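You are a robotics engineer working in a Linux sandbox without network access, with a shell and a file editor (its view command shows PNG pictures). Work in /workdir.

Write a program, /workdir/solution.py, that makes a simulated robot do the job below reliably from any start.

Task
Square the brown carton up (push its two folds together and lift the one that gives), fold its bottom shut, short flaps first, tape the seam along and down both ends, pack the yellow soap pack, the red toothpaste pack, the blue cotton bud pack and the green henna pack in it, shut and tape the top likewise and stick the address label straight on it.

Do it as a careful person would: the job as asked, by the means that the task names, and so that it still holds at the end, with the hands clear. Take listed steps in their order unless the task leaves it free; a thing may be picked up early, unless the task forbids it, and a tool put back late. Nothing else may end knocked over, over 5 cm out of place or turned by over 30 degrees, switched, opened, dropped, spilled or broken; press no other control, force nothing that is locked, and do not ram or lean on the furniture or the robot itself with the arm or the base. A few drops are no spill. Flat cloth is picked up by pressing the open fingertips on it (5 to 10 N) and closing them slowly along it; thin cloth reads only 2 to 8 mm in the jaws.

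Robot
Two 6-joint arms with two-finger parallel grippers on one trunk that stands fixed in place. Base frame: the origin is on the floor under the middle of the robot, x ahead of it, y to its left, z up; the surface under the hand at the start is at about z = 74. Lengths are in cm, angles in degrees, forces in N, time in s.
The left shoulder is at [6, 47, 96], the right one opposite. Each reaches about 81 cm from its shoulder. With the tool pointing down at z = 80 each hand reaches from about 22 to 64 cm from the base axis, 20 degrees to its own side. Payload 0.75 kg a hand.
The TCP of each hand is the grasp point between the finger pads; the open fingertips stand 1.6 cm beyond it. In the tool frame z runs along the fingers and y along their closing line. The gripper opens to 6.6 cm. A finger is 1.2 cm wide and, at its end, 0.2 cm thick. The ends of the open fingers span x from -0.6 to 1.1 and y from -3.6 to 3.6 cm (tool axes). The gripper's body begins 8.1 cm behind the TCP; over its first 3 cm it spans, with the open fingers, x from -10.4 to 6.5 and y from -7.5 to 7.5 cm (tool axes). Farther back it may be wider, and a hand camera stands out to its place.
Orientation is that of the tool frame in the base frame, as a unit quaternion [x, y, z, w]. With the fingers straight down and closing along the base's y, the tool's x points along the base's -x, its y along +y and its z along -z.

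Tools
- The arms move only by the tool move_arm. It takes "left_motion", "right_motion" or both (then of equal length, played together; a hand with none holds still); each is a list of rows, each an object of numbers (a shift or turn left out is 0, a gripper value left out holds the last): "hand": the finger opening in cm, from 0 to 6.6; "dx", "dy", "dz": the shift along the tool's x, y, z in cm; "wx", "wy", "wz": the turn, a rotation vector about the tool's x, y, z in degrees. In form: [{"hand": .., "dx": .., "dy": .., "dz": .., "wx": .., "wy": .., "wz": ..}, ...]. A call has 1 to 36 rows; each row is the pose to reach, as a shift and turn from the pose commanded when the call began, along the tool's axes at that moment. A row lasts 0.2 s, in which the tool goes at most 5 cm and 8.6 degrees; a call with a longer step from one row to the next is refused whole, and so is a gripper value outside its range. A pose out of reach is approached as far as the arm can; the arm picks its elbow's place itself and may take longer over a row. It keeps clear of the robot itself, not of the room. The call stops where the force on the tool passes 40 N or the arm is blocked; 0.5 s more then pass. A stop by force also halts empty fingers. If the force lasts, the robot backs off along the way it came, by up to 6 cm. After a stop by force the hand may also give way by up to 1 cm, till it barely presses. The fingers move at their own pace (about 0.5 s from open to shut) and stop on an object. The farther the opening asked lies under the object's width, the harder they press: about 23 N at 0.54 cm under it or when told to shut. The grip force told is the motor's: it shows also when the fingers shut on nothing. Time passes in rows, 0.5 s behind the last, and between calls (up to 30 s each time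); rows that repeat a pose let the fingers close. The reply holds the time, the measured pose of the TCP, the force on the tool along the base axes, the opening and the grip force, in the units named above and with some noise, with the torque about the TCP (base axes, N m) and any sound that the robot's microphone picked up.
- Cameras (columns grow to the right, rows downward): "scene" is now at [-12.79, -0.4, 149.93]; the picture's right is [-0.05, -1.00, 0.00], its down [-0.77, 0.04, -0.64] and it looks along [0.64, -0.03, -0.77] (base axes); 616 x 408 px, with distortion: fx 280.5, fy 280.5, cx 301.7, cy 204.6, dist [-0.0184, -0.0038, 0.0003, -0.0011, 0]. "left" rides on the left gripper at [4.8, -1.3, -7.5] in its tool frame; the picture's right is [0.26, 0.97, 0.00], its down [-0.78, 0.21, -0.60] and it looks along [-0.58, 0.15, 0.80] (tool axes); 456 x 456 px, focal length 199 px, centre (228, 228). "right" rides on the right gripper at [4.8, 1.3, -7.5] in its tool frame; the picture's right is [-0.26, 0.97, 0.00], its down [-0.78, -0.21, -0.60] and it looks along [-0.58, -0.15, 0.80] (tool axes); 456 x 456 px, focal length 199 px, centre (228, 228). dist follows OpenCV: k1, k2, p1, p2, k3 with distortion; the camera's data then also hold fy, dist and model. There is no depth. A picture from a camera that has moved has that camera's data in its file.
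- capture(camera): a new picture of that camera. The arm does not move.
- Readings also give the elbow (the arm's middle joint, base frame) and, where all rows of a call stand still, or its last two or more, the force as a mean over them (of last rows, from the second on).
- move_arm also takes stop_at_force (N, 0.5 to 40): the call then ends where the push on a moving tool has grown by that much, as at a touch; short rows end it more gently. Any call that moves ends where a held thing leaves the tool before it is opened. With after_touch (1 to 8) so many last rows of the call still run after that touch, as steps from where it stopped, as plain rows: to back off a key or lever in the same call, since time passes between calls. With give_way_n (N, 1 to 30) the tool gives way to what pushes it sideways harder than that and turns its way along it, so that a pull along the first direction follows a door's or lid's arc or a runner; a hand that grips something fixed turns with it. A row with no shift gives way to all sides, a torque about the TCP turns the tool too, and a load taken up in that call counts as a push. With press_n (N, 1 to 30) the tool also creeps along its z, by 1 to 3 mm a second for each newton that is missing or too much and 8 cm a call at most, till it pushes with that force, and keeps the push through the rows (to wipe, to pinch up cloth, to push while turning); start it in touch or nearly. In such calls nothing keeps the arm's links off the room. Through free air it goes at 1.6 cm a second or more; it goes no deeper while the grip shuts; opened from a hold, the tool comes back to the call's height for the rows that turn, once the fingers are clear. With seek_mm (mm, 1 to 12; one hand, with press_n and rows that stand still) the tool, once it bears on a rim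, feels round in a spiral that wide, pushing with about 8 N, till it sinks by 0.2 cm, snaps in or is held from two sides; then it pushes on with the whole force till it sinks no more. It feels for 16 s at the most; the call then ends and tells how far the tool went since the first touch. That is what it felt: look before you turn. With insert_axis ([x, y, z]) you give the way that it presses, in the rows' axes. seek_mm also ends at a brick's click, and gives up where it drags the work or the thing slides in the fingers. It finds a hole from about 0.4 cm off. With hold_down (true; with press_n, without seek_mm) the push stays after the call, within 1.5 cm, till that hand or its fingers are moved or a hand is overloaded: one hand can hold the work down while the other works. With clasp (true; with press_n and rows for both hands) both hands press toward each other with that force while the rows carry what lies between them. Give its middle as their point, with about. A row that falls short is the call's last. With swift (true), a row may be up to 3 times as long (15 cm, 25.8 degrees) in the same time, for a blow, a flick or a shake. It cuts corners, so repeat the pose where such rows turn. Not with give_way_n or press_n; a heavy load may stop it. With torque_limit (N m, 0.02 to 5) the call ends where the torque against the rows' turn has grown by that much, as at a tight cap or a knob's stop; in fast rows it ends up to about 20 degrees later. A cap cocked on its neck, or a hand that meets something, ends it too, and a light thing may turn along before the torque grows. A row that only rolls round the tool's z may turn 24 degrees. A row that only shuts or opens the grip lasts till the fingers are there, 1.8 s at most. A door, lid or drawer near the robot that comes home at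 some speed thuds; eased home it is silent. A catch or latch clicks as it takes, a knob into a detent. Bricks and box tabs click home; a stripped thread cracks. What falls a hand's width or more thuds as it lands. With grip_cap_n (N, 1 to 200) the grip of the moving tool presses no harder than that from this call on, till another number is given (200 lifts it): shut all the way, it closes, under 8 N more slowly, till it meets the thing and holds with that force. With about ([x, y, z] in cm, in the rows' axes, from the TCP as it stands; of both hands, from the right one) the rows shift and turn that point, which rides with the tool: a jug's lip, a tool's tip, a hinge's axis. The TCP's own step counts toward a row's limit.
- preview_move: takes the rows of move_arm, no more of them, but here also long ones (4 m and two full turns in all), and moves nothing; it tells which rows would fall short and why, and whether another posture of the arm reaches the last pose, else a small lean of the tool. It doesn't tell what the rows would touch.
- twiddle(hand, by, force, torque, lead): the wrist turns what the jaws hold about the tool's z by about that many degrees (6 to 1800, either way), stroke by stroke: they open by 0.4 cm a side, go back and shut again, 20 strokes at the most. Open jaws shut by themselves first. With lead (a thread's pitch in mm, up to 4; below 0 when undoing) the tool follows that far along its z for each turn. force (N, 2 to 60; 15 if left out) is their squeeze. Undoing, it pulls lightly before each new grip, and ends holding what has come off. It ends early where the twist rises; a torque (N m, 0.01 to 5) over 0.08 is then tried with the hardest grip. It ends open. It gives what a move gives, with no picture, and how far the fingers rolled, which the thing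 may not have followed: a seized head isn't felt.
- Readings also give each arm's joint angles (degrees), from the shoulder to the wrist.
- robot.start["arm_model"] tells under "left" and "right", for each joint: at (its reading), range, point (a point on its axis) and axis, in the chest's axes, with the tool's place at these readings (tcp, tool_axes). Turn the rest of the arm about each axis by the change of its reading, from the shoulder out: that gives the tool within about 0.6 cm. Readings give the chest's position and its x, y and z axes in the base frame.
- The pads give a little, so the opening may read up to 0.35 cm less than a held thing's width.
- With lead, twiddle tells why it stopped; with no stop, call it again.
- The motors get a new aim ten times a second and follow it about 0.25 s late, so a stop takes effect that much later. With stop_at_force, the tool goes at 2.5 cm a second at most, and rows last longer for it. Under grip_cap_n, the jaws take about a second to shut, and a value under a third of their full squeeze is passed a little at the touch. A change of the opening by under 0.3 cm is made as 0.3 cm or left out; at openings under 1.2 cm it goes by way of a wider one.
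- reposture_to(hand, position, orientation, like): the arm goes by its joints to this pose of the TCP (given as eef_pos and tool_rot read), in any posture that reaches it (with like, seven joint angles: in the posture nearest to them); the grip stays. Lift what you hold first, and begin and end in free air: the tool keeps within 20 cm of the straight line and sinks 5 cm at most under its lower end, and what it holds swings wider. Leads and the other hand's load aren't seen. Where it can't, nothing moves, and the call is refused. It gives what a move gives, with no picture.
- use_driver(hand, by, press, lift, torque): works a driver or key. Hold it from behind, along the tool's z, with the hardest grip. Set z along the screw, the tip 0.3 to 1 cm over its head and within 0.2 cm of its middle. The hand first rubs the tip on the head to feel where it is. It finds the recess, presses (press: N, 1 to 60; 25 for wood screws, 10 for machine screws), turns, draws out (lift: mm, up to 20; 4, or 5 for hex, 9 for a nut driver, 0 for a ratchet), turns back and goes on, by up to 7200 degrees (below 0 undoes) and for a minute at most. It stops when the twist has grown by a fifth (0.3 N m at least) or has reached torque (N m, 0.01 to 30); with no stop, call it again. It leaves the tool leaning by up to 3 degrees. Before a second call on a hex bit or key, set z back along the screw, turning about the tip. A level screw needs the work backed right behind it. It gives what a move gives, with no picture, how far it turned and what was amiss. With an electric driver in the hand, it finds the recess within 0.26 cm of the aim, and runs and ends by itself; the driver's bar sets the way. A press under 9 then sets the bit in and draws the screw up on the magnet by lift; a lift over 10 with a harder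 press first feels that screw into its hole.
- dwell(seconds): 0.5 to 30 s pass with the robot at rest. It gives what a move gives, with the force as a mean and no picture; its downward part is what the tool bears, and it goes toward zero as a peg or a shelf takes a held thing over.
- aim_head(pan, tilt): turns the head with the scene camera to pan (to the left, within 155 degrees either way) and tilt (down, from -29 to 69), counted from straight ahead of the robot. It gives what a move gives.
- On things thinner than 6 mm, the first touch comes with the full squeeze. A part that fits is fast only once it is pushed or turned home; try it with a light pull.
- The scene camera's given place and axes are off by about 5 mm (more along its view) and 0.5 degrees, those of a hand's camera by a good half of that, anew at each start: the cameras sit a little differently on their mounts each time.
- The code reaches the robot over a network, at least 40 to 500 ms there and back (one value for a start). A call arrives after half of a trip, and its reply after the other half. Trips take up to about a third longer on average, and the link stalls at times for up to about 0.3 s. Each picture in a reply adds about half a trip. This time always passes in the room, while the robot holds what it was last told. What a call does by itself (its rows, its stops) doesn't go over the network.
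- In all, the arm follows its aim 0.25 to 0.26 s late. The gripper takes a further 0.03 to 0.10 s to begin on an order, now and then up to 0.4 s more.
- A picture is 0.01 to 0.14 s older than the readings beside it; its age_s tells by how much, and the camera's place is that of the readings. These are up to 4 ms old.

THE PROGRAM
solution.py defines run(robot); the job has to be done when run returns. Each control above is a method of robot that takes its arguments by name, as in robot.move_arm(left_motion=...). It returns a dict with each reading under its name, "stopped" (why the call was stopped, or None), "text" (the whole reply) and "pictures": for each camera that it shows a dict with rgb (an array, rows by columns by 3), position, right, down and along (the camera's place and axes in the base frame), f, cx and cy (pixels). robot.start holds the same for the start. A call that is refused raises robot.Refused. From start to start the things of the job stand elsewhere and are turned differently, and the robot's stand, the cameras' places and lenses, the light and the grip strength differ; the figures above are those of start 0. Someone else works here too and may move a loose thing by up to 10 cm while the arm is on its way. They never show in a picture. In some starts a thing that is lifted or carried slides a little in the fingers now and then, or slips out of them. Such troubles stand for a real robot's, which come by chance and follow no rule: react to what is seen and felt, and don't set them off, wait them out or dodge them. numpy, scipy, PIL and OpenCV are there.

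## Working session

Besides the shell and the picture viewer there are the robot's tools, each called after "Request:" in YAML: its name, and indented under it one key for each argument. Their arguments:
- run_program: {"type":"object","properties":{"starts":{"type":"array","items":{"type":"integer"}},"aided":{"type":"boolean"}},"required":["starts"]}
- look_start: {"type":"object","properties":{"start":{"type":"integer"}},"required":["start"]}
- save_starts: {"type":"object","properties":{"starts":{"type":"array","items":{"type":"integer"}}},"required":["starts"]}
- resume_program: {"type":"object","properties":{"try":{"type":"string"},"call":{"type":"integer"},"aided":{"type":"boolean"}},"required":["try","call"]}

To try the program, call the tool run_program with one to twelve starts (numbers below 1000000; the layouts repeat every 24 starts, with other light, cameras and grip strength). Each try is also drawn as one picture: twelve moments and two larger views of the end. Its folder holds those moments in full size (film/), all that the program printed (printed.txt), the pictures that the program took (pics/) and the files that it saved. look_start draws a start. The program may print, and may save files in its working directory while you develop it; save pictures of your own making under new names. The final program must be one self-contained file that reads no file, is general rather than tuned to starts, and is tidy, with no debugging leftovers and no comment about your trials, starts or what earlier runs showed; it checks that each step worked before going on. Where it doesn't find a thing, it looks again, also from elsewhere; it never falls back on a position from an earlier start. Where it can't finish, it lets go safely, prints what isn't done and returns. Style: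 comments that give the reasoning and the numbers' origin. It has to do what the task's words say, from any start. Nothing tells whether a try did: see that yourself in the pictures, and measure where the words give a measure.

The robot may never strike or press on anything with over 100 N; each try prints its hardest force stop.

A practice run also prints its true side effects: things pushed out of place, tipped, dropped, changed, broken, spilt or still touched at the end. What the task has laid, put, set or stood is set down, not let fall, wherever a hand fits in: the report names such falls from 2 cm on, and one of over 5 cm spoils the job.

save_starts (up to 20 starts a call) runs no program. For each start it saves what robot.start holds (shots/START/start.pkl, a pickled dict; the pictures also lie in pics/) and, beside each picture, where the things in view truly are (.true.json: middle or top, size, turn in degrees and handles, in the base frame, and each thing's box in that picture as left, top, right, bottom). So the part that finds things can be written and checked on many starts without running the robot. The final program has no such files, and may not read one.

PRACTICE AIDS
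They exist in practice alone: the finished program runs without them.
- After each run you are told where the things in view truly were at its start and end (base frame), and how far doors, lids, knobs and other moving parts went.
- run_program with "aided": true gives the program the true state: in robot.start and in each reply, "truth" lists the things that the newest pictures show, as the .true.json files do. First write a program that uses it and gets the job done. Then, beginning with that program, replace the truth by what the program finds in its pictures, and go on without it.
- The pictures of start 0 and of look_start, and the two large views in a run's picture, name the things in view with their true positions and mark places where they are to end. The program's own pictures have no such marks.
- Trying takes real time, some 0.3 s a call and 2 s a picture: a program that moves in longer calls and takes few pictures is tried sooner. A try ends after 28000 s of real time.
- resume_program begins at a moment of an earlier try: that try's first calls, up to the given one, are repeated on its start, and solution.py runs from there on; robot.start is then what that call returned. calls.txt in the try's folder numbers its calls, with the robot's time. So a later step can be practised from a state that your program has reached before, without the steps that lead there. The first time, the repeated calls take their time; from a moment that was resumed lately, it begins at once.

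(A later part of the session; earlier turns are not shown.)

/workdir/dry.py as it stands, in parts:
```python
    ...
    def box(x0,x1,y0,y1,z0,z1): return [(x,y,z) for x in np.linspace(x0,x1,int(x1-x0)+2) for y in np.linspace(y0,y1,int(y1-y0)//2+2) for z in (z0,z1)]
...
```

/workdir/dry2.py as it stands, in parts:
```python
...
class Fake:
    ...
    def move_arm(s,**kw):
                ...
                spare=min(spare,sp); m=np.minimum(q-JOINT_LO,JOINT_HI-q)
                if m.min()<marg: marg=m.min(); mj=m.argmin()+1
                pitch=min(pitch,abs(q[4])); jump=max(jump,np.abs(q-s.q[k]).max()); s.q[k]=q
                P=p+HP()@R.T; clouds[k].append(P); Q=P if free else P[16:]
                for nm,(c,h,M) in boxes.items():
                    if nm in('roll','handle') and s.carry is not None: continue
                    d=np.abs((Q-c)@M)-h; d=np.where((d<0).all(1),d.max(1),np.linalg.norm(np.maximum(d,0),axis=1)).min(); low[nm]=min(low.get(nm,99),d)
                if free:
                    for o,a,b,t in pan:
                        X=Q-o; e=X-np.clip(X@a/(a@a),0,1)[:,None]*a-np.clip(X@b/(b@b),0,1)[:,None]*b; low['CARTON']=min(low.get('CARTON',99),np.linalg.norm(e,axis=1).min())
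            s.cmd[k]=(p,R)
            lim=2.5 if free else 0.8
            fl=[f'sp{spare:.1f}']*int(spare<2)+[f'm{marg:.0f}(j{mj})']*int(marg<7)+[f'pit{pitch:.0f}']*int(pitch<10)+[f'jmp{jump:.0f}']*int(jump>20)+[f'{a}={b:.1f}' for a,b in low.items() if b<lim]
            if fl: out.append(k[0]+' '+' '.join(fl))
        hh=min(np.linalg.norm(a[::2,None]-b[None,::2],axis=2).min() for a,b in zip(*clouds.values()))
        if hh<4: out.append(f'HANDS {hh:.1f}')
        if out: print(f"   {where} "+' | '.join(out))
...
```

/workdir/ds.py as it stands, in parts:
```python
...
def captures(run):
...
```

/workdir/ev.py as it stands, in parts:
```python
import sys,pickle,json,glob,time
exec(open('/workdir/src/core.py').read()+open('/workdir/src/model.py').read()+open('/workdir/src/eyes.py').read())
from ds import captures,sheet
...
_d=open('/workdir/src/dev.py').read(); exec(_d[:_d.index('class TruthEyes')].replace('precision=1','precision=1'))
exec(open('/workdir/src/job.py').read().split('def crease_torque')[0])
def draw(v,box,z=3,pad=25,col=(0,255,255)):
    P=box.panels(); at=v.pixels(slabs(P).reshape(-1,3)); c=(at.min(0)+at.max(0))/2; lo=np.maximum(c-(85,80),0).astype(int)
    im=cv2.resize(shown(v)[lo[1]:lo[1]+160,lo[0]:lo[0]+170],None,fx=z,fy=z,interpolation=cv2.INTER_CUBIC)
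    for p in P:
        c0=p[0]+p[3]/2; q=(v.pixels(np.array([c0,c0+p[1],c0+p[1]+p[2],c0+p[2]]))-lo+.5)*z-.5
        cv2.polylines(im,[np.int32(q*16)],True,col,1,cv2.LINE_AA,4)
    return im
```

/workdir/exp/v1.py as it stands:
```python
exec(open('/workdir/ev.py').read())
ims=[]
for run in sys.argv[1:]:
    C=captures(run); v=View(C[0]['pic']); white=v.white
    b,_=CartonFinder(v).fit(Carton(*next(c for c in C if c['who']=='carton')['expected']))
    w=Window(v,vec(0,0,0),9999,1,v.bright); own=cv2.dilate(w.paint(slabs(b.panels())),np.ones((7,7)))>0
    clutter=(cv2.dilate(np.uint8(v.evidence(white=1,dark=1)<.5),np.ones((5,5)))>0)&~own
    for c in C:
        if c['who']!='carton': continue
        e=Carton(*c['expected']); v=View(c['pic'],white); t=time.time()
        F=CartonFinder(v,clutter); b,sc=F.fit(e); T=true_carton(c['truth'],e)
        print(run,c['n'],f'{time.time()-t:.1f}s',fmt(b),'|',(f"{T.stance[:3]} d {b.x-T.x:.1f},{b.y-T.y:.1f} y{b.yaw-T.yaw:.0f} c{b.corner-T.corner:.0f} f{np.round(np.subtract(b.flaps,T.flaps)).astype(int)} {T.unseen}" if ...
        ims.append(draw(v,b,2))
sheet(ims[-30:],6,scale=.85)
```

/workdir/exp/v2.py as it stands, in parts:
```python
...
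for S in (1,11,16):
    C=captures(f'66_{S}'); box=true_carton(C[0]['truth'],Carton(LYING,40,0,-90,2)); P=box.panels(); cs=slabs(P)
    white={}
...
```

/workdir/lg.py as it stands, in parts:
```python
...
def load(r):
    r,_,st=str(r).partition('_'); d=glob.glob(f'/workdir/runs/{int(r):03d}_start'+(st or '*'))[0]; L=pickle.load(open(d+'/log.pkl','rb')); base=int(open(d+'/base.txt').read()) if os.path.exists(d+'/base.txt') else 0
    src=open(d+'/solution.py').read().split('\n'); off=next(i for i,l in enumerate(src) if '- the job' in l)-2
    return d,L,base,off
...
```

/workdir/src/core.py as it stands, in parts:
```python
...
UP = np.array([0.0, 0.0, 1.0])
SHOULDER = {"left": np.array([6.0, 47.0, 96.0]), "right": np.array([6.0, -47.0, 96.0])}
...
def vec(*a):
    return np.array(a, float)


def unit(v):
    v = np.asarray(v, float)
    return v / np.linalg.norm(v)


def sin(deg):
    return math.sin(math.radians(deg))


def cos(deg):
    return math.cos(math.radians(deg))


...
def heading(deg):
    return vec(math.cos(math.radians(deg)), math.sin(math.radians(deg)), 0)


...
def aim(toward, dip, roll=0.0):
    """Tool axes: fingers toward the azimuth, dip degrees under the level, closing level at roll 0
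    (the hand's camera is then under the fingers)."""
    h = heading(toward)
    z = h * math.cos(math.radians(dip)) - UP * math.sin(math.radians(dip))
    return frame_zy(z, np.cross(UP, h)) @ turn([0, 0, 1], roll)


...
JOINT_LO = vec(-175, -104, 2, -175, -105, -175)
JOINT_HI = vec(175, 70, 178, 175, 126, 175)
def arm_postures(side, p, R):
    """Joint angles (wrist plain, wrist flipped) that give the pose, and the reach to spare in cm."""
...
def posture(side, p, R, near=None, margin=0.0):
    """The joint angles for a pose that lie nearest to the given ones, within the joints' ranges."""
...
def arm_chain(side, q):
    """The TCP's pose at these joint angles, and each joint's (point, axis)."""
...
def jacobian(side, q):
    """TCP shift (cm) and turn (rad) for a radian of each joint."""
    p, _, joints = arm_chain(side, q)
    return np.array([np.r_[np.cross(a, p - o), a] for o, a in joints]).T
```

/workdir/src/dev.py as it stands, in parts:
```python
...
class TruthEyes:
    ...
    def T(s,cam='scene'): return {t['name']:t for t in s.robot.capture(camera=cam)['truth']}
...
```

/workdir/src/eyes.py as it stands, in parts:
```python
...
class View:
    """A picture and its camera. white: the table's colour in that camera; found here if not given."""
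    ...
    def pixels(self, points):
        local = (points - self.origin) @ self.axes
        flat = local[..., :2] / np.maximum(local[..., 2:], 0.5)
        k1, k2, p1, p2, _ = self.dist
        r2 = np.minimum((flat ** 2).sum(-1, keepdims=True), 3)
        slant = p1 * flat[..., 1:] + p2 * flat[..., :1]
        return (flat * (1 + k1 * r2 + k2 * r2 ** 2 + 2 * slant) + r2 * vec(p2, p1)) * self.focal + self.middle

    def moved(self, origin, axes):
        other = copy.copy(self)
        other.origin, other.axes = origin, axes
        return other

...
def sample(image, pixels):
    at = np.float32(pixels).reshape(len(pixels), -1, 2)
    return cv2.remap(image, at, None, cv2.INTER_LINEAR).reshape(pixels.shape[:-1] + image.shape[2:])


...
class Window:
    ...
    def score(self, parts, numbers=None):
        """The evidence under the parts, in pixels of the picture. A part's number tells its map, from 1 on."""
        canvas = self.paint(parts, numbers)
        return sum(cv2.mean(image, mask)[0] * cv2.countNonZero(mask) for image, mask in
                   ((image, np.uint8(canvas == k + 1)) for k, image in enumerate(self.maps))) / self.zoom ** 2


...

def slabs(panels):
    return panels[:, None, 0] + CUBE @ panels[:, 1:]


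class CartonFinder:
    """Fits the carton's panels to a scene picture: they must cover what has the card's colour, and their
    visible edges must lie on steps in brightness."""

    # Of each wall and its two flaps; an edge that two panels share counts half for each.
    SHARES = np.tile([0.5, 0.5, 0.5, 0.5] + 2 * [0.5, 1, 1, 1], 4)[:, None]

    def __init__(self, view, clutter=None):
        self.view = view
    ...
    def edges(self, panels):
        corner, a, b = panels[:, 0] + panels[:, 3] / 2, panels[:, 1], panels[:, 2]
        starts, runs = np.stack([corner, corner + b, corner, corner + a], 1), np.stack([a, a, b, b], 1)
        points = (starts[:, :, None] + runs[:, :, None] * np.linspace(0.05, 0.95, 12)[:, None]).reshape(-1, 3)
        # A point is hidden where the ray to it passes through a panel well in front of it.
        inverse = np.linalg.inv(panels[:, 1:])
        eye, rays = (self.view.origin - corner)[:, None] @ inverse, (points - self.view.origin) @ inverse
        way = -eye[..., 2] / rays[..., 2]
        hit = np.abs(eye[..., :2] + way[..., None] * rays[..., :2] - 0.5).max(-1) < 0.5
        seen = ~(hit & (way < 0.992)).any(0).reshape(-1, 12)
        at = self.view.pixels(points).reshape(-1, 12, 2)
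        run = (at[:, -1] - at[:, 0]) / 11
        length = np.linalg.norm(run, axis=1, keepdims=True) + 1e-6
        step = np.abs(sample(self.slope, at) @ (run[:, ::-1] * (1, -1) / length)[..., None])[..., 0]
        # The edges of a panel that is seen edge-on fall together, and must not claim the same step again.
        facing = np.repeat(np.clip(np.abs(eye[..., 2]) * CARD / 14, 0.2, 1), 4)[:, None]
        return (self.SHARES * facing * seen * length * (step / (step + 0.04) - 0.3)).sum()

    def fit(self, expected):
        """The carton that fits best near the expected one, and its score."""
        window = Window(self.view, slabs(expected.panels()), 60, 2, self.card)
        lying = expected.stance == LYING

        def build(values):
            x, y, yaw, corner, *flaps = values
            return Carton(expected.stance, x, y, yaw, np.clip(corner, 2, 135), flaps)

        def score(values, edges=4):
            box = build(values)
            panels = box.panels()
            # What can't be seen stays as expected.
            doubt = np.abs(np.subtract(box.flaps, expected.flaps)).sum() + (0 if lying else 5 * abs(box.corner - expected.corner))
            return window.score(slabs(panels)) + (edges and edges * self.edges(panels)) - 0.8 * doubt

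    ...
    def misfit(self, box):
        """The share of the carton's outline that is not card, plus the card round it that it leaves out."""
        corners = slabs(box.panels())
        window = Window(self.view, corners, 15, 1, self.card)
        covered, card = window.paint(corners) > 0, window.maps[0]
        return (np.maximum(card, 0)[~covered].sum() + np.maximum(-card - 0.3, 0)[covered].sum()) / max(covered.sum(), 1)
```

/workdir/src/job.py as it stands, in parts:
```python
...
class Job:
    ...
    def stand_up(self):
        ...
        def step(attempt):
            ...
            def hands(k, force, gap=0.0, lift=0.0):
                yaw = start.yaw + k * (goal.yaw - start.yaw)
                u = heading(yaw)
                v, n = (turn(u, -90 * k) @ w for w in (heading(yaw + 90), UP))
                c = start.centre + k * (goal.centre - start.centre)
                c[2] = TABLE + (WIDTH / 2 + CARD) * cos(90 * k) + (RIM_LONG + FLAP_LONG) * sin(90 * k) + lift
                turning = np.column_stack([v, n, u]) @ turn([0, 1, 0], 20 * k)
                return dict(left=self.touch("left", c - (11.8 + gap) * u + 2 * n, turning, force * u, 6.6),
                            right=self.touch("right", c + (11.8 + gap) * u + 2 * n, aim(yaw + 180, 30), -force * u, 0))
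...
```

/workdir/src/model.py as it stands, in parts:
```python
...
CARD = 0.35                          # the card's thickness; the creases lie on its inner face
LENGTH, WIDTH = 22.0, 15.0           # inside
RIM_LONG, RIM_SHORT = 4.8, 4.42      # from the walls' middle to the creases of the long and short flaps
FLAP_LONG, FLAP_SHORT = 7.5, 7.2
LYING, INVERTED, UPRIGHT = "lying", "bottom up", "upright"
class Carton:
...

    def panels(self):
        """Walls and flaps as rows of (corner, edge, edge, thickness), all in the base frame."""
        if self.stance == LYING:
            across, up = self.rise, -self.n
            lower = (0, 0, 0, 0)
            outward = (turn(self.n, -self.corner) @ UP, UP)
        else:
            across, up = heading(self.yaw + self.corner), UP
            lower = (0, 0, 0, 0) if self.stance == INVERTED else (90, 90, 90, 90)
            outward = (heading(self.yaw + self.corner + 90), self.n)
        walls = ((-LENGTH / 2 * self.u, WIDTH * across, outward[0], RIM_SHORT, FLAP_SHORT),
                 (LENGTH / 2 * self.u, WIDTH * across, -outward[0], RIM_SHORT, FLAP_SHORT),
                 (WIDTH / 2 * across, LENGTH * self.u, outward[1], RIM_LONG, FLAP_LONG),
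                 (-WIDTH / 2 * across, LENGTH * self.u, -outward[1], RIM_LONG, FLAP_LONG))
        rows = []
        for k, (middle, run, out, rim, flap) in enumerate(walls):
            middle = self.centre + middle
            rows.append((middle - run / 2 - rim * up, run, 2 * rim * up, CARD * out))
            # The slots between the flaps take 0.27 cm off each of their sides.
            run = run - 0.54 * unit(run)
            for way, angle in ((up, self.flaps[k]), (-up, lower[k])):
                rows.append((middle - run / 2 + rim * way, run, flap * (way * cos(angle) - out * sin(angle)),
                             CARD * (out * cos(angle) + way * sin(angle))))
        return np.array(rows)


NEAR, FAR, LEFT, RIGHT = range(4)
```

View /workdir/v/t.png

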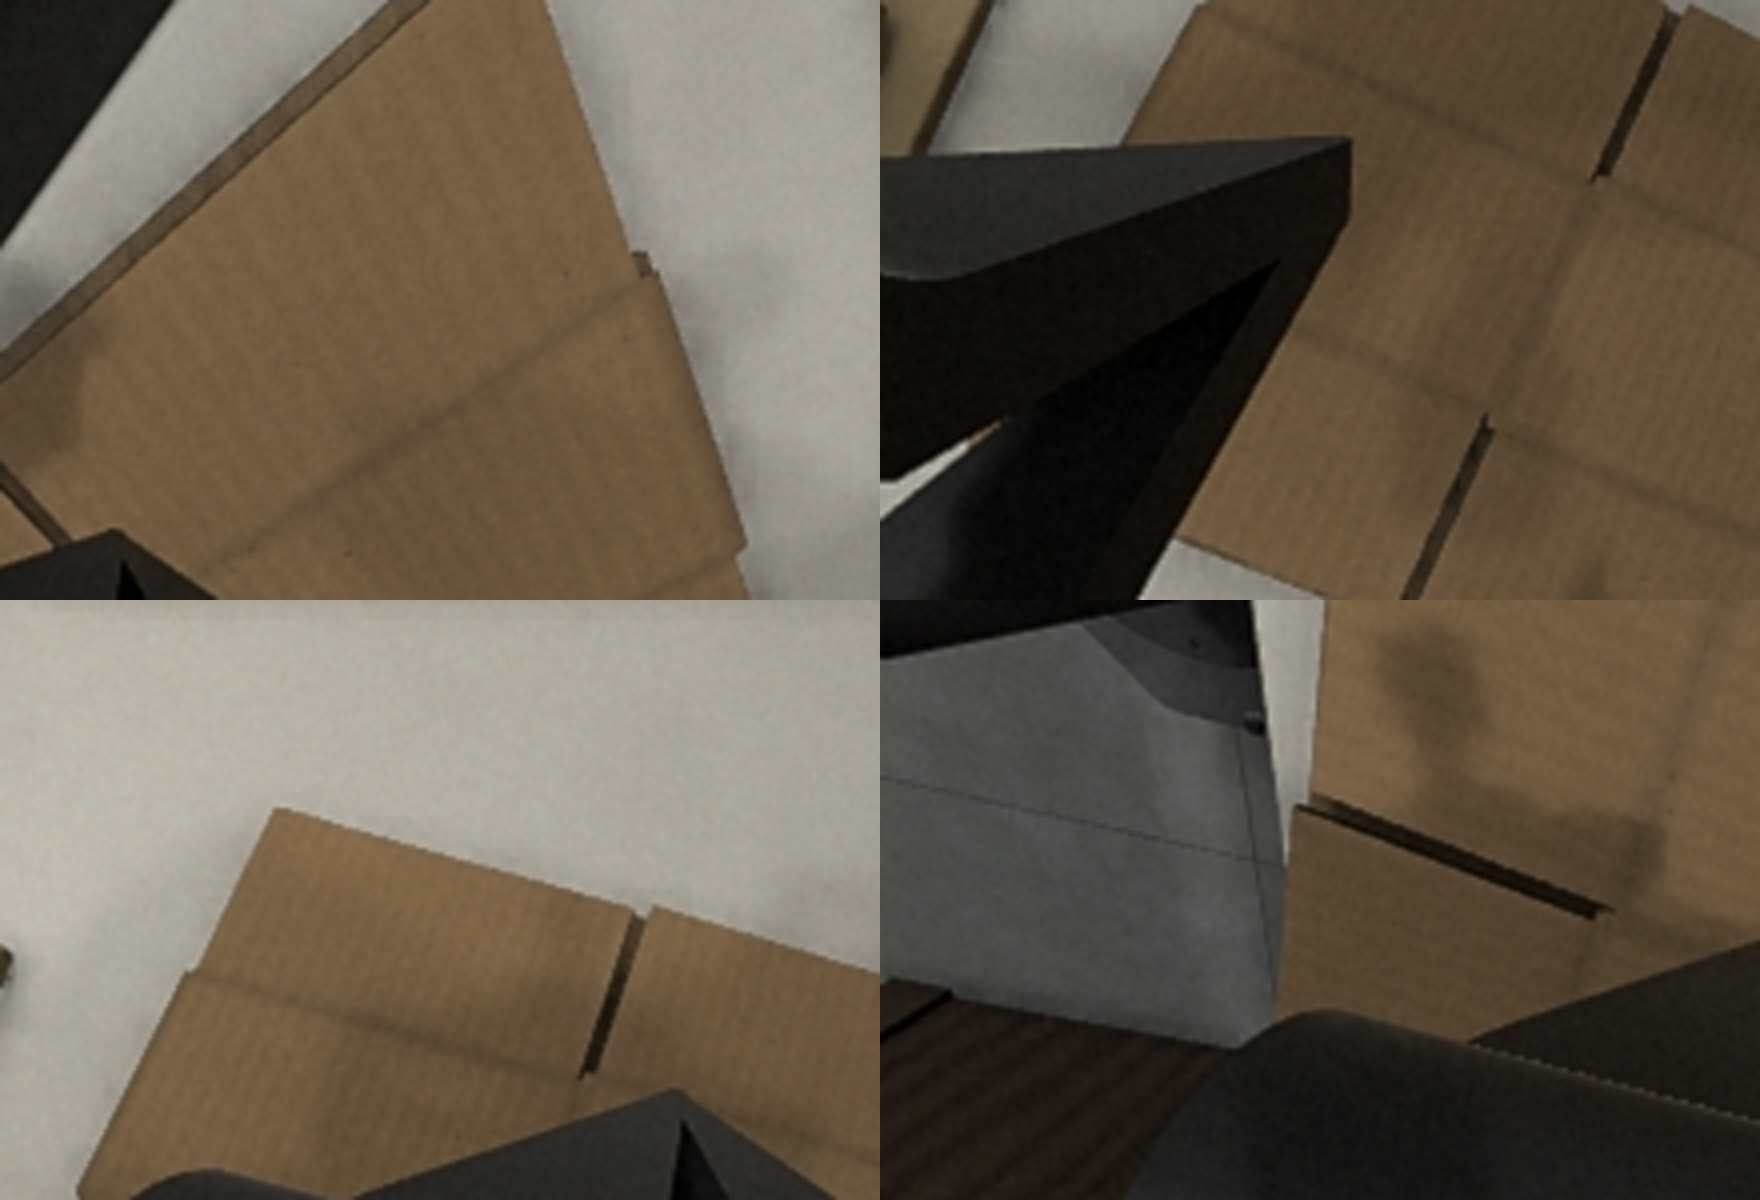

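```bash
cd /workdir && python3 - <<'P'
import re
s=open('src/model.py').read()
a=s.index('    def panels'); b=s.index('NEAR, FAR, LEFT')
s=s[:a]+'''    def panels(self):
        """The middle plane of each wall and its upper and lower flap, as rows of (corner, edge, edge)."""
        if self.stance == LYING:
            across, up = self.rise, -self.n
            outward = (self.rise @ self.u * UP - self.rise[2] * self.u, UP)
        else:
            across, up = heading(self.yaw + self.corner), UP
            outward = (heading(self.yaw + self.corner + 90), self.n)
        lower = 90 if self.stance == UPRIGHT else 0
        walls = ((-LENGTH / 2 * self.u, across, WIDTH, outward[0], RIM_SHORT),
                 (LENGTH / 2 * self.u, across, WIDTH, -outward[0], RIM_SHORT),
                 (WIDTH / 2 * across, self.u, LENGTH, outward[1], RIM_LONG),
                 (-WIDTH / 2 * across, self.u, LENGTH, -outward[1], RIM_LONG))
        rows = []
        for (middle, run, span, out, rim), upper in zip(walls, self.flaps):
            middle = self.centre + middle
            # The walls reach 0.1 cm past the creases, and the slots take 0.37 cm off each side of a flap.
            rows.append((middle - (span / 2 + 0.1) * run - rim * up + CARD / 2 * out, (span + 0.2) * run, 2 * rim * up))
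            for way, angle in ((up, upper), (-up, lower)):
                corner = middle - (span / 2 - 0.37) * run + rim * way + CARD / 2 * (out * cos(angle) + way * sin(angle))
                rows.append((corner, (span - 0.74) * run, FLAP * (way * cos(angle) - out * sin(angle))))
        return np.array(rows)

    def corners(self):
        panels = self.panels()
        return panels[:, None, 0] + np.array([(0, 0), (1, 0), (1, 1), (0, 1)]) @ panels[:, 1:]


'''+s[b:]
s=s.replace('FLAP_LONG, FLAP_SHORT = 7.5, 7.2','FLAP = 7.5').replace('FLAP_LONG','FLAP')
open('src/model.py','w').write(s)
s=open('src/job.py').read().replace('FLAP_LONG','FLAP'); open('src/job.py','w').write(s)
s=open('src/eyes.py').read()
a=s.index('def slabs'); b=s.index('class CartonFinder'); s=s[:a]+s[b:]
s=s.replace('slabs(expected.panels())','expected.corners()').replace('slabs(box.panels())','box.corners()')
s=s.replace('''            panels = box.panels()
''','').replace('window.score(slabs(panels)) + (edges and edges * self.edges(panels))','window.score(box.corners()) + (edges and edges * self.edges(box.panels()))')
s=s.replace('corner, a, b = panels[:, 0] + panels[:, 3] / 2, panels[:, 1], panels[:, 2]','corner, a, b = panels.transpose(1, 0, 2)')
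s=s.replace('inverse = np.linalg.inv(panels[:, 1:])','''normal = np.cross(a, b)
        inverse = np.linalg.inv(np.stack([a, b, normal / np.linalg.norm(normal, axis=1, keepdims=True)], 1))''').replace('np.abs(eye[..., 2]) * CARD / 14','np.abs(eye[..., 2]) / 14')
open('src/eyes.py','w').write(s)
s=open('dry2.py').read().replace('for o,a,b,t in pan','for o,a,b in pan'); open('dry2.py','w').write(s)
s=open('ev.py').read().replace('slabs(P).reshape','box.corners().reshape').replace('p[0]+p[3]/2','p[0]'); open('ev.py','w').write(s)
s=open('exp/v1.py').read().replace('slabs(b.panels())','b.corners()'); open('exp/v1.py','w').write(s)
s=open('exp/v2.py').read().replace('cs=slabs(P)','cs=box.corners()'); open('exp/v2.py','w').write(s)
P
python3 exp/v2.py | awk 'NR%12==0'
cat > exp/v3.py <<'E'
exec(open('/workdir/ev.py').read())
np.set_printoptions(precision=2)
D=pickle.load(open('exp/cal.pkl','rb'))
def mk(d): v=View.__new__(View); v.__dict__.update(d['v']); return v
def torque(side,q):
    p,R,J=arm_chain(side,q); ms=[(J[2][0],.8),((J[2][0]+J[3][0])/2,.7),(J[3][0]+9*R[:,2]-1.0*R[:,0],1.0)]
    return np.array([sum(np.cross(m-o,vec(0,0,-9.8*w))@a/100 for k,(m,w) in enumerate(ms) if k>=(0,0,1,2,2,2)[j]) for j,(o,a) in enumerate(J)])
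for (S,side),L in D.items():
    for d in L: d['tq']=torque(side,d['q']); d['V']=mk(d)
def hand(x,side,d,mode):
    q=d['q']+x[:6]
    if 'g' in mode: q=q+x[18:24]*d['tq']
    if 's' in mode: q=q+x[24:30]*np.tanh(d['tq']/vec(1,1,1,.05,.05,.02))
    if 'l' in mode: q=q+x[30:36]*(d['q']-(50,30,80,0,0,0))/100
    p,R,_=arm_chain(side,q)
    if 'b' in mode: B=Rot.from_rotvec(x[15:18],degrees=True).as_matrix(); p=SHOULDER[side]+x[12:15]+B@(p-SHOULDER[side]); R=B@R
    return p,R
def res(x,side,d,mode):
    p,R=hand(x,side,d,mode); o,A=d['cam']
    if 'm' in mode: o=o+x[6:9]; A=Rot.from_rotvec(x[9:12],degrees=True).as_matrix()@A
    return ((d['V'].moved(p+R@o,R@A).pixels(d['pts'])-d['at'])*d['nr']).sum(1)
PR=np.r_[[4]*6,[.3]*3,[.5]*3,[.5]*3,[1]*3,[1]*6,[1]*6,[2]*6]
if __name__=='__main__':
  for (S,side),L in D.items():
    for mode in ('j','jm','jmg','jms','jml','jmb','jmgslb'):
        f=lambda x:np.r_[np.concatenate([res(x,side,d,mode)/.5 for d in L]),5*x/PR]
        x=least_squares(f,np.zeros(36),loss='soft_l1').x; r=np.concatenate([res(x,side,d,mode) for d in L])
        print(S,side[0],mode,'%.2f %.2f'%(np.median(np.abs(r)),np.percentile(np.abs(r),90)),np.round(x[:6],1),*[(c,x[a:a+6].round(2).tolist()) for c,a in zip('mbgsl',(6,12,18,24,30)) if c==mode[-1] and len(mode)<5])
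E
python3 exp/v3.py
```

```text
1 l 84 132 -0.01 0.16 [0.2 0.  0.  0.1 0.3 0.1]
1 r 170 120 -0.02 0.10 [0.  0.1 0.  0.2 0.1 0.1]
11 l 28 136 -0.02 0.24 [0.  0.1 0.  0.1 0.1 0. ]
11 l 119 114 -0.01 0.23 [0.1 0.1 0.  0.2 0.2 0.1]
11 r 210 130 -0.05 0.33 [0.1 0.1 0.  0.2 0.1 0.1]
16 l 55 108 -0.01 0.23 [0.1 0.2 0.  0.2 0.2 0.1]
16 r 139 125 -0.02 0.13 [0.  0.1 0.1 0.1 0.1 0.1]
16 r 234 90 -0.07 0.17 [0.2 0.1 0.  0.2 0.4 0.1]
1 l j 0.52 1.49 [ 0.7  0.5 -0.4 -1.6 -0.7 -4.7]
1 l jm 0.48 1.12 [ 0.7  0.5 -0.4 -1.7 -0.7 -4.6] ('m', [0.01, -0.14, 0.02, -0.17, 0.09, 0.02])
1 l jmg 0.42 1.12 [ 0.7  0.1  0.2 -1.7 -0.7 -4.6] ('g', [-0.0, 0.01, -0.1, 0.37, 0.08, 0.21])
1 l jms 0.46 1.10 [ 0.7  0.3 -0.2 -1.7 -0.7 -4.6] ('s', [0.0, 0.02, -0.03, 0.08, -0.01, 0.07])
1 l jml 0.44 1.14 [ 0.7  0.4 -0.2 -1.7 -0.7 -4.6] ('l', [-0.14, -0.3, -0.3, -0.06, -0.31, 0.02])
1 l jmb 0.36 1.08 [ 0.3  0.1 -0.2 -1.7 -0.7 -5. ] ('b', [-0.4, -0.16, -0.36, -0.14, 0.07, -0.02])
1 l jmgslb 0.33 1.04 [ 0.2 -0.4  1.1 -1.7 -0.7 -5. ]
1 r j 0.89 2.56 [ 0.8 -0.7  0.9 -1.  -2.7  0.1]
1 r jm 0.44 1.34 [ 1.   0.2  0.1 -1.1 -2.6  0.6] ('m', [-0.06, 0.16, -0.6, -0.2, 0.26, -0.02])
1 r jmg 0.39 1.24 [ 1.  -0.1 -0.2 -1.1 -2.6  0.6] ('g', [0.0, 0.03, 0.09, 0.01, -0.3, 0.17])
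1 r jms 0.43 1.26 [ 1.  -0.   0.3 -1.1 -2.6  0.6] ('s', [-0.0, -0.0, 0.04, 0.1, -0.01, -0.05])
1 r jml 0.43 1.20 [ 1.  -0.2  0.5 -1.1 -2.6  0.7] ('l', [0.48, 0.47, -0.12, -0.03, -0.2, -0.03])
1 r jmb 0.38 1.07 [ 0.3  0.1 -0.2 -1.2 -2.6  0. ] ('b', [-0.8, 0.15, -0.24, 0.12, 0.0, 0.02])
1 r jmgslb 0.31 0.99 [ 0.   1.1 -1.3 -1.1 -2.6 -0.2]
11 l j 1.16 3.29 [ 0.3  1.9 -2.  -1.4  2.1  0.4]
11 l jm 0.35 1.11 [-0.1  0.5 -0.8 -0.9  1.9 -0.3] ('m', [-0.09, 0.19, 0.91, -0.07, -0.11, 0.0])
11 l jmg 0.32 1.04 [-0.1  1.3 -1.5 -0.9  2.  -0.3] ('g', [0.0, -0.07, 0.16, -0.17, -0.39, 0.2])
11 l jms 0.35 1.09 [-0.1  0.5 -0.7 -0.9  2.  -0.3] ('s', [0.0, 0.03, -0.04, -0.02, -0.07, 0.08])
11 l jml 0.28 1.02 [-0.   0.9 -0.9 -0.9  2.  -0.2] ('l', [-1.05, -1.79, -0.86, -0.02, -0.47, 0.0])
11 l jmb 0.29 1.06 [-0.1  1.1 -0.7 -0.9  2.  -0.3] ('b', [-0.03, -0.15, -0.43, -0.62, -0.52, 0.01])
11 l jmgslb 0.25 0.95 [ 0.   2.  -1.1 -0.9  2.  -0.1]
11 r j 0.87 2.51 [-1.8  0.5 -0.2  3.8  1.1  0.5]
11 r jm 0.39 1.41 [-1.5  0.1  0.1  3.4  1.   1.1] ('m', [0.0, 0.45, 0.31, 0.3, -0.06, -0.01])
11 r jmg 0.37 1.25 [-1.5  0.3 -0.2  3.4  1.   1.1] ('g', [0.0, -0.03, 0.1, 0.34, -0.09, -0.1])
11 r jms 0.37 1.31 [-1.5  0.   0.2  3.4  1.   1.1] ('s', [0.0, 0.0, 0.01, 0.08, -0.02, -0.06])
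11 r jml 0.39 1.26 [-1.5 -0.3  0.5  3.4  1.   1.2] ('l', [0.45, -0.37, -0.26, 0.0, -0.25, 0.0])
11 r jmb 0.32 1.12 [-1.  -0.2  0.4  3.5  1.   1.5] ('b', [0.31, -0.29, -0.57, 0.18, -0.55, -0.04])
11 r jmgslb 0.28 1.09 [-1.   1.3  1.2  3.5  1.   1.5]
16 l j 1.43 4.30 [-0.7  1.2 -1.3  1.7  0.9  0.5]
16 l jm 0.56 1.56 [-1.   0.2 -0.4  2.1  1.2 -0.3] ('m', [-0.38, 0.25, 0.48, -0.55, 0.1, -0.01])
16 l jmg 0.55 1.51 [-1.   0.6 -0.7  2.1  1.2 -0.3] ('g', [-0.0, -0.03, 0.02, -0.1, 0.18, 0.33])
16 l jms 0.54 1.55 [-1.   0.3 -0.6  2.1  1.2 -0.4] ('s', [0.0, 0.02, -0.05, -0.05, 0.04, 0.14])
16 l jml 0.53 1.48 [-1.   0.8 -1.   2.1  1.2 -0.3] ('l', [-0.97, -0.82, -0.29, -0.01, -0.04, -0.02])
16 l jmb 0.41 1.12 [-0.4  0.8 -0.4  1.9  1.2  0.1] ('b', [0.84, 0.42, 0.02, -0.75, 0.28, 0.02])
16 l jmgslb 0.35 1.13 [-0.5  1.4 -0.2  1.9  1.2  0. ]
16 r j 1.06 4.13 [ 1.1  1.4 -1.1 -4.4  1.4 -0.6]
16 r jm 0.60 1.65 [ 1.1  0.6 -0.8 -4.4  1.4 -0.5] ('m', [-0.13, -0.03, 0.63, 0.1, -0.58, -0.02])
16 r jmg 0.45 1.33 [ 1.1  2.  -0.8 -4.4  1.4 -0.5] ('g', [0.0, -0.13, -0.03, -0.31, -0.08, -0.12])
16 r jms 0.58 1.62 [ 1.1  0.6 -0.7 -4.4  1.4 -0.5] ('s', [0.0, 0.03, -0.08, -0.02, -0.09, -0.07])
16 r jml 0.39 1.27 [ 1.1  0.7 -0.6 -4.4  1.4 -0.5] ('l', [-0.83, -1.02, -0.23, -0.02, -0.55, -0.04])
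16 r jmb 0.36 1.13 [ 0.8 -0.7  0.5 -4.4  1.3 -0.6] ('b', [0.26, 0.87, -0.07, -0.61, 0.33, 0.04])
16 r jmgslb 0.32 1.10 [ 0.8 -0.9  0.4 -4.4  1.3 -0.6]
```

```bash
cd /workdir
cat > exp/v4.py <<'E'
exec(open('/workdir/ev.py').read())
def turn(axis,deg): return cv2.Rodrigues(unit(axis)*math.radians(deg))[0]
HULL=np.array([(0,3.6,1.6),(0,-3.6,1.6),(0,7.5,-9),(0,-7.5,-9),(7,0,-8.5),(-11.5,0,-11),(0,0,-20),(0,6,-5),(0,-6,-5)],float)
side='left'; C=captures('66_16'); c=[c for c in C if c['cam']=='left'][1]; v0=View(c['pic'],vec(169,165,153))
p=vec(*c['last']['left_eef_pos']); R=Rot.from_quat(c['last']['left_tool_rot']).as_matrix(); o,A=R.T@(v0.origin-p),R.T@v0.axes
H=[View(c['pic'],vec(169,165,153)).bright for c in C if c['cam']=='left'][1::2]; free=(np.max(H,0)>.5).astype(np.float32)
SG=np.r_[1,.5,.5,3,3,3,.3,.3,.6,.3,.3,.3,.6,.6,.3]
def cam(q,x): p,R,_=arm_chain(side,q+x[:6]); return v0.moved(p+R@(o+x[6:9]),R@Rot.from_rotvec(x[9:12],degrees=True).as_matrix()@A)
def place(m,az,dip,roll,d):
    R=aim(az,dip,roll); return m-d*(R@A@unit([0,-.15,1]))-R@o,R
def info(m,g):
    p,R=place(m,*g); Hh=p+HULL@R.T
    if Hh[:,2].min()<85 or Hh[:,0].min()<20 or Hh[:,0].max()>m[0]+20: return None
    both,sp=arm_postures(side,p,R); q=both[0]
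    if sp<1 or q[4]<20 or (q<JOINT_LO+10).any() or (q>JOINT_HI-10).any(): return None
    t=np.linspace(-1,1,12); E=[(vec(12.2*a,18.5*s,0),vec(1,0,0)) for a in t for s in(-1,1)]+[(vec(12.2*s,18.5*a,0),vec(0,1,0)) for a in t for s in(-1,1)]
    P=m+np.array([e[0] for e in E]); T=np.array([e[1] for e in E]); w=cam(q,np.zeros(15)); at=w.pixels(P); tn=w.pixels(P+T)-at; nr=tn[:,::-1]*(1,-1)/np.linalg.norm(tn,axis=1)[:,None]
    ok=sample(free,at)>.9
    if ok.sum()<22: return None
    J=[]
    for k in range(15):
        x=np.zeros(15); x[k]=.01; Q=m+(P-m)@turn(UP,x[14]).T+vec(x[12],x[13],0); J.append(((cam(q,x).pixels(Q)-at)*nr).sum(1)[ok]/.01)
    J=np.array(J).T/1.5
    return J.T@J,q
TASK=[(vec(35,15,74),aim(-90,61,-90)),(vec(39,7,86),aim(-90,10)),(vec(42,-3,85),aim(-92,35)),(vec(34,-8,84),aim(-32,45)),(vec(48,28,77),aim(0,82)),(vec(50,11,85),aim(-32,48,180)),(vec(44,40,82),aim(0,20,90))]
JT=[jacobian(side,posture(side,p,R))[:3]*math.pi/180 for p,R in TASK]
M=[vec(x,y,74.5) for x,y in((34,-2),(42,-2),(50,-4),(42,3))]
G=[(az,dip,roll,d) for az in(0,-30,-60,-90,-110) for dip in(20,35,50,65,85) for roll in(0,60,90,120,180,-60,-90,-120) for d in(24,29)]
I={}
for g in G:
    r=[info(m,g) for m in M]
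    if all(r): I[g]=r
print(len(I))
def cost(S):
    e=[]
    for k in range(len(M)):
        Cv=np.linalg.inv(sum(I[g][k][0] for g in S)+np.diag(SG**-2.))
        e+=[np.trace(J@Cv[:6,:6]@J.T) for J in JT]+[Cv[12,12]+Cv[13,13]]
    return np.sqrt(np.mean(e))
keys=list(I)
for n in (4,5,6,8):
    S=keys[:n]
    for it in range(3):
        for i in range(n): S[i]=min(keys,key=lambda g:cost(S[:i]+[g]+S[i+1:]))
    print(n,round(cost(S),3),[(g,np.round(I[g][1][1]).astype(int).tolist()) for g in S])
E
python3 exp/v4.py
```

```text
27
4 0.328 [((-90, 35, 180, 29), [31, 28, 95, 70, 48, 74]), ((-110, 65, 0, 29), [32, 34, 79, 27, 64, -90]), ((-60, 65, -120, 24), [57, 35, 75, 1, 45, 117]), ((-30, 65, 90, 29), [53, 18, 102, -16, 38, -57])]
5 0.309 [((-90, 35, -120, 29), [36, 19, 116, 84, 42, 0]), ((-90, 65, 60, 29), [33, 35, 76, 25, 57, -128]), ((-60, 65, -120, 24), [57, 35, 75, 1, 45, 117]), ((-30, 65, 90, 29), [53, 18, 102, -16, 38, -57]), ((-90, 35, 180, 29), [31, 28, 95, 70, 48, 74])]
6 0.3 [((-90, 35, -120, 29), [36, 19, 116, 84, 42, 0]), ((-110, 65, 0, 29), [32, 34, 79, 27, 64, -90]), ((-30, 65, 90, 29), [53, 18, 102, -16, 38, -57]), ((-60, 65, -120, 24), [57, 35, 75, 1, 45, 117]), ((-90, 35, 180, 29), [31, 28, 95, 70, 48, 74]), ((-30, 65, 90, 29), [53, 18, 102, -16, 38, -57])]
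8 0.287 [((-90, 35, -120, 29), [36, 19, 116, 84, 42, 0]), ((-90, 35, 180, 29), [31, 28, 95, 70, 48, 74]), ((-110, 65, 0, 29), [32, 34, 79, 27, 64, -90]), ((-30, 65, 90, 29), [53, 18, 102, -16, 38, -57]), ((-90, 35, -120, 29), [36, 19, 116, 84, 42, 0]), ((-30, 65, 90, 29), [53, 18, 102, -16, 38, -57]), ((-60, 65, -120, 24), [57, 35, 75, 1, 45, 117]), ((-90, 65, 60, 29), [33, 35, 76, 25, 57, -128])]
```

```bash
cd /workdir && python3 - <<'P'
s=open('exp/v4.py').read()
s=s.replace("Hh[:,2].min()<85 or Hh[:,0].min()<20","Hh[:,2].min()<82.5 or ((Hh[:,0]<20)&(Hh[:,2]<90)).any() or Hh[:,0].min()<10")
s=s.replace("p,R=place(m,*g)","p,R=place(m,*g[:4])").replace("q=both[0]\n","q=both[g[4]]\n").replace("q[4]<20","abs(q[4])<20")
s=s.replace("(az,dip,roll,d) for az in(0,-30,-60,-90,-110) for dip in(20,35,50,65,85) for roll in(0,60,90,120,180,-60,-90,-120) for d in(24,29)","(az,dip,roll,d,f) for az in(-20,-45,-70,-90,-110) for dip in(10,25,40,55,70,85) for roll in(0,45,90,135,180,-45,-90,-135) for d in(22,28) for f in(0,1)")
s=s.replace("e+=[np.trace(J@Cv[:6,:6]@J.T) for J in JT]+[Cv[12,12]+Cv[13,13]]","""for J,(p,_) in zip(JT,TASK):
            K=np.zeros((3,15)); K[:,:6]=J; K[0,12]=K[1,13]=-1; K[:,14]=-np.cross(UP,p-M[k])*math.pi/180; e.append(np.trace(K@Cv@K.T))""")
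s=s.replace("for n in (4,5,6,8):","for n,fl in ((4,0),(5,0),(4,1),(5,1),(6,1)):\n    keys=[g for g in I if g[4]<=fl]")
open('exp/v4.py','w').write(s)
P
python3 exp/v4.py
```

```text
104
4 0.161 [((-110, 55, 0, 28, 0), [27, 38, 83, 41, 61, -104]), ((-90, 55, -45, 28, 0), [40, 19, 113, 50, 35, -44]), ((-90, 40, 135, 28, 0), [28, 37, 82, 61, 51, 127]), ((-20, 40, -135, 28, 0), [75, 30, 89, -62, 45, -130])]
5 0.139 [((-90, 40, 135, 28, 0), [28, 37, 82, 61, 51, 127]), ((-70, 25, 180, 28, 0), [36, 21, 123, 125, 39, 32]), ((-110, 55, 0, 28, 0), [27, 38, 83, 41, 61, -104]), ((-45, 70, -90, 22, 0), [61, 41, 68, -7, 52, 109]), ((-45, 70, 45, 28, 0), [52, 19, 102, -4, 39, -35])]
4 0.125 [((-110, 55, 0, 28, 0), [27, 38, 83, 41, 61, -104]), ((-20, 55, -90, 28, 1), [73, 39, 69, 146, -54, -21]), ((-70, 25, 180, 28, 1), [36, 21, 123, -55, -39, -148]), ((-90, 40, 135, 28, 0), [28, 37, 82, 61, 51, 127])]
5 0.11 [((-110, 55, 0, 28, 0), [27, 38, 83, 41, 61, -104]), ((-20, 55, -90, 28, 1), [73, 39, 69, 146, -54, -21]), ((-70, 25, 180, 28, 0), [36, 21, 123, 125, 39, 32]), ((-90, 40, 135, 28, 1), [28, 37, 82, -119, -51, -53]), ((-45, 70, 45, 28, 0), [52, 19, 102, -4, 39, -35])]
6 0.098 [((-110, 55, 0, 28, 0), [27, 38, 83, 41, 61, -104]), ((-20, 55, -90, 28, 1), [73, 39, 69, 146, -54, -21]), ((-70, 25, 180, 28, 0), [36, 21, 123, 125, 39, 32]), ((-90, 40, 135, 28, 1), [28, 37, 82, -119, -51, -53]), ((-90, 40, -90, 28, 1), [38, 19, 119, -97, -37, 150]), ((-45, 70, 45, 28, 0), [52, 19, 102, -4, 39, -35])]
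```

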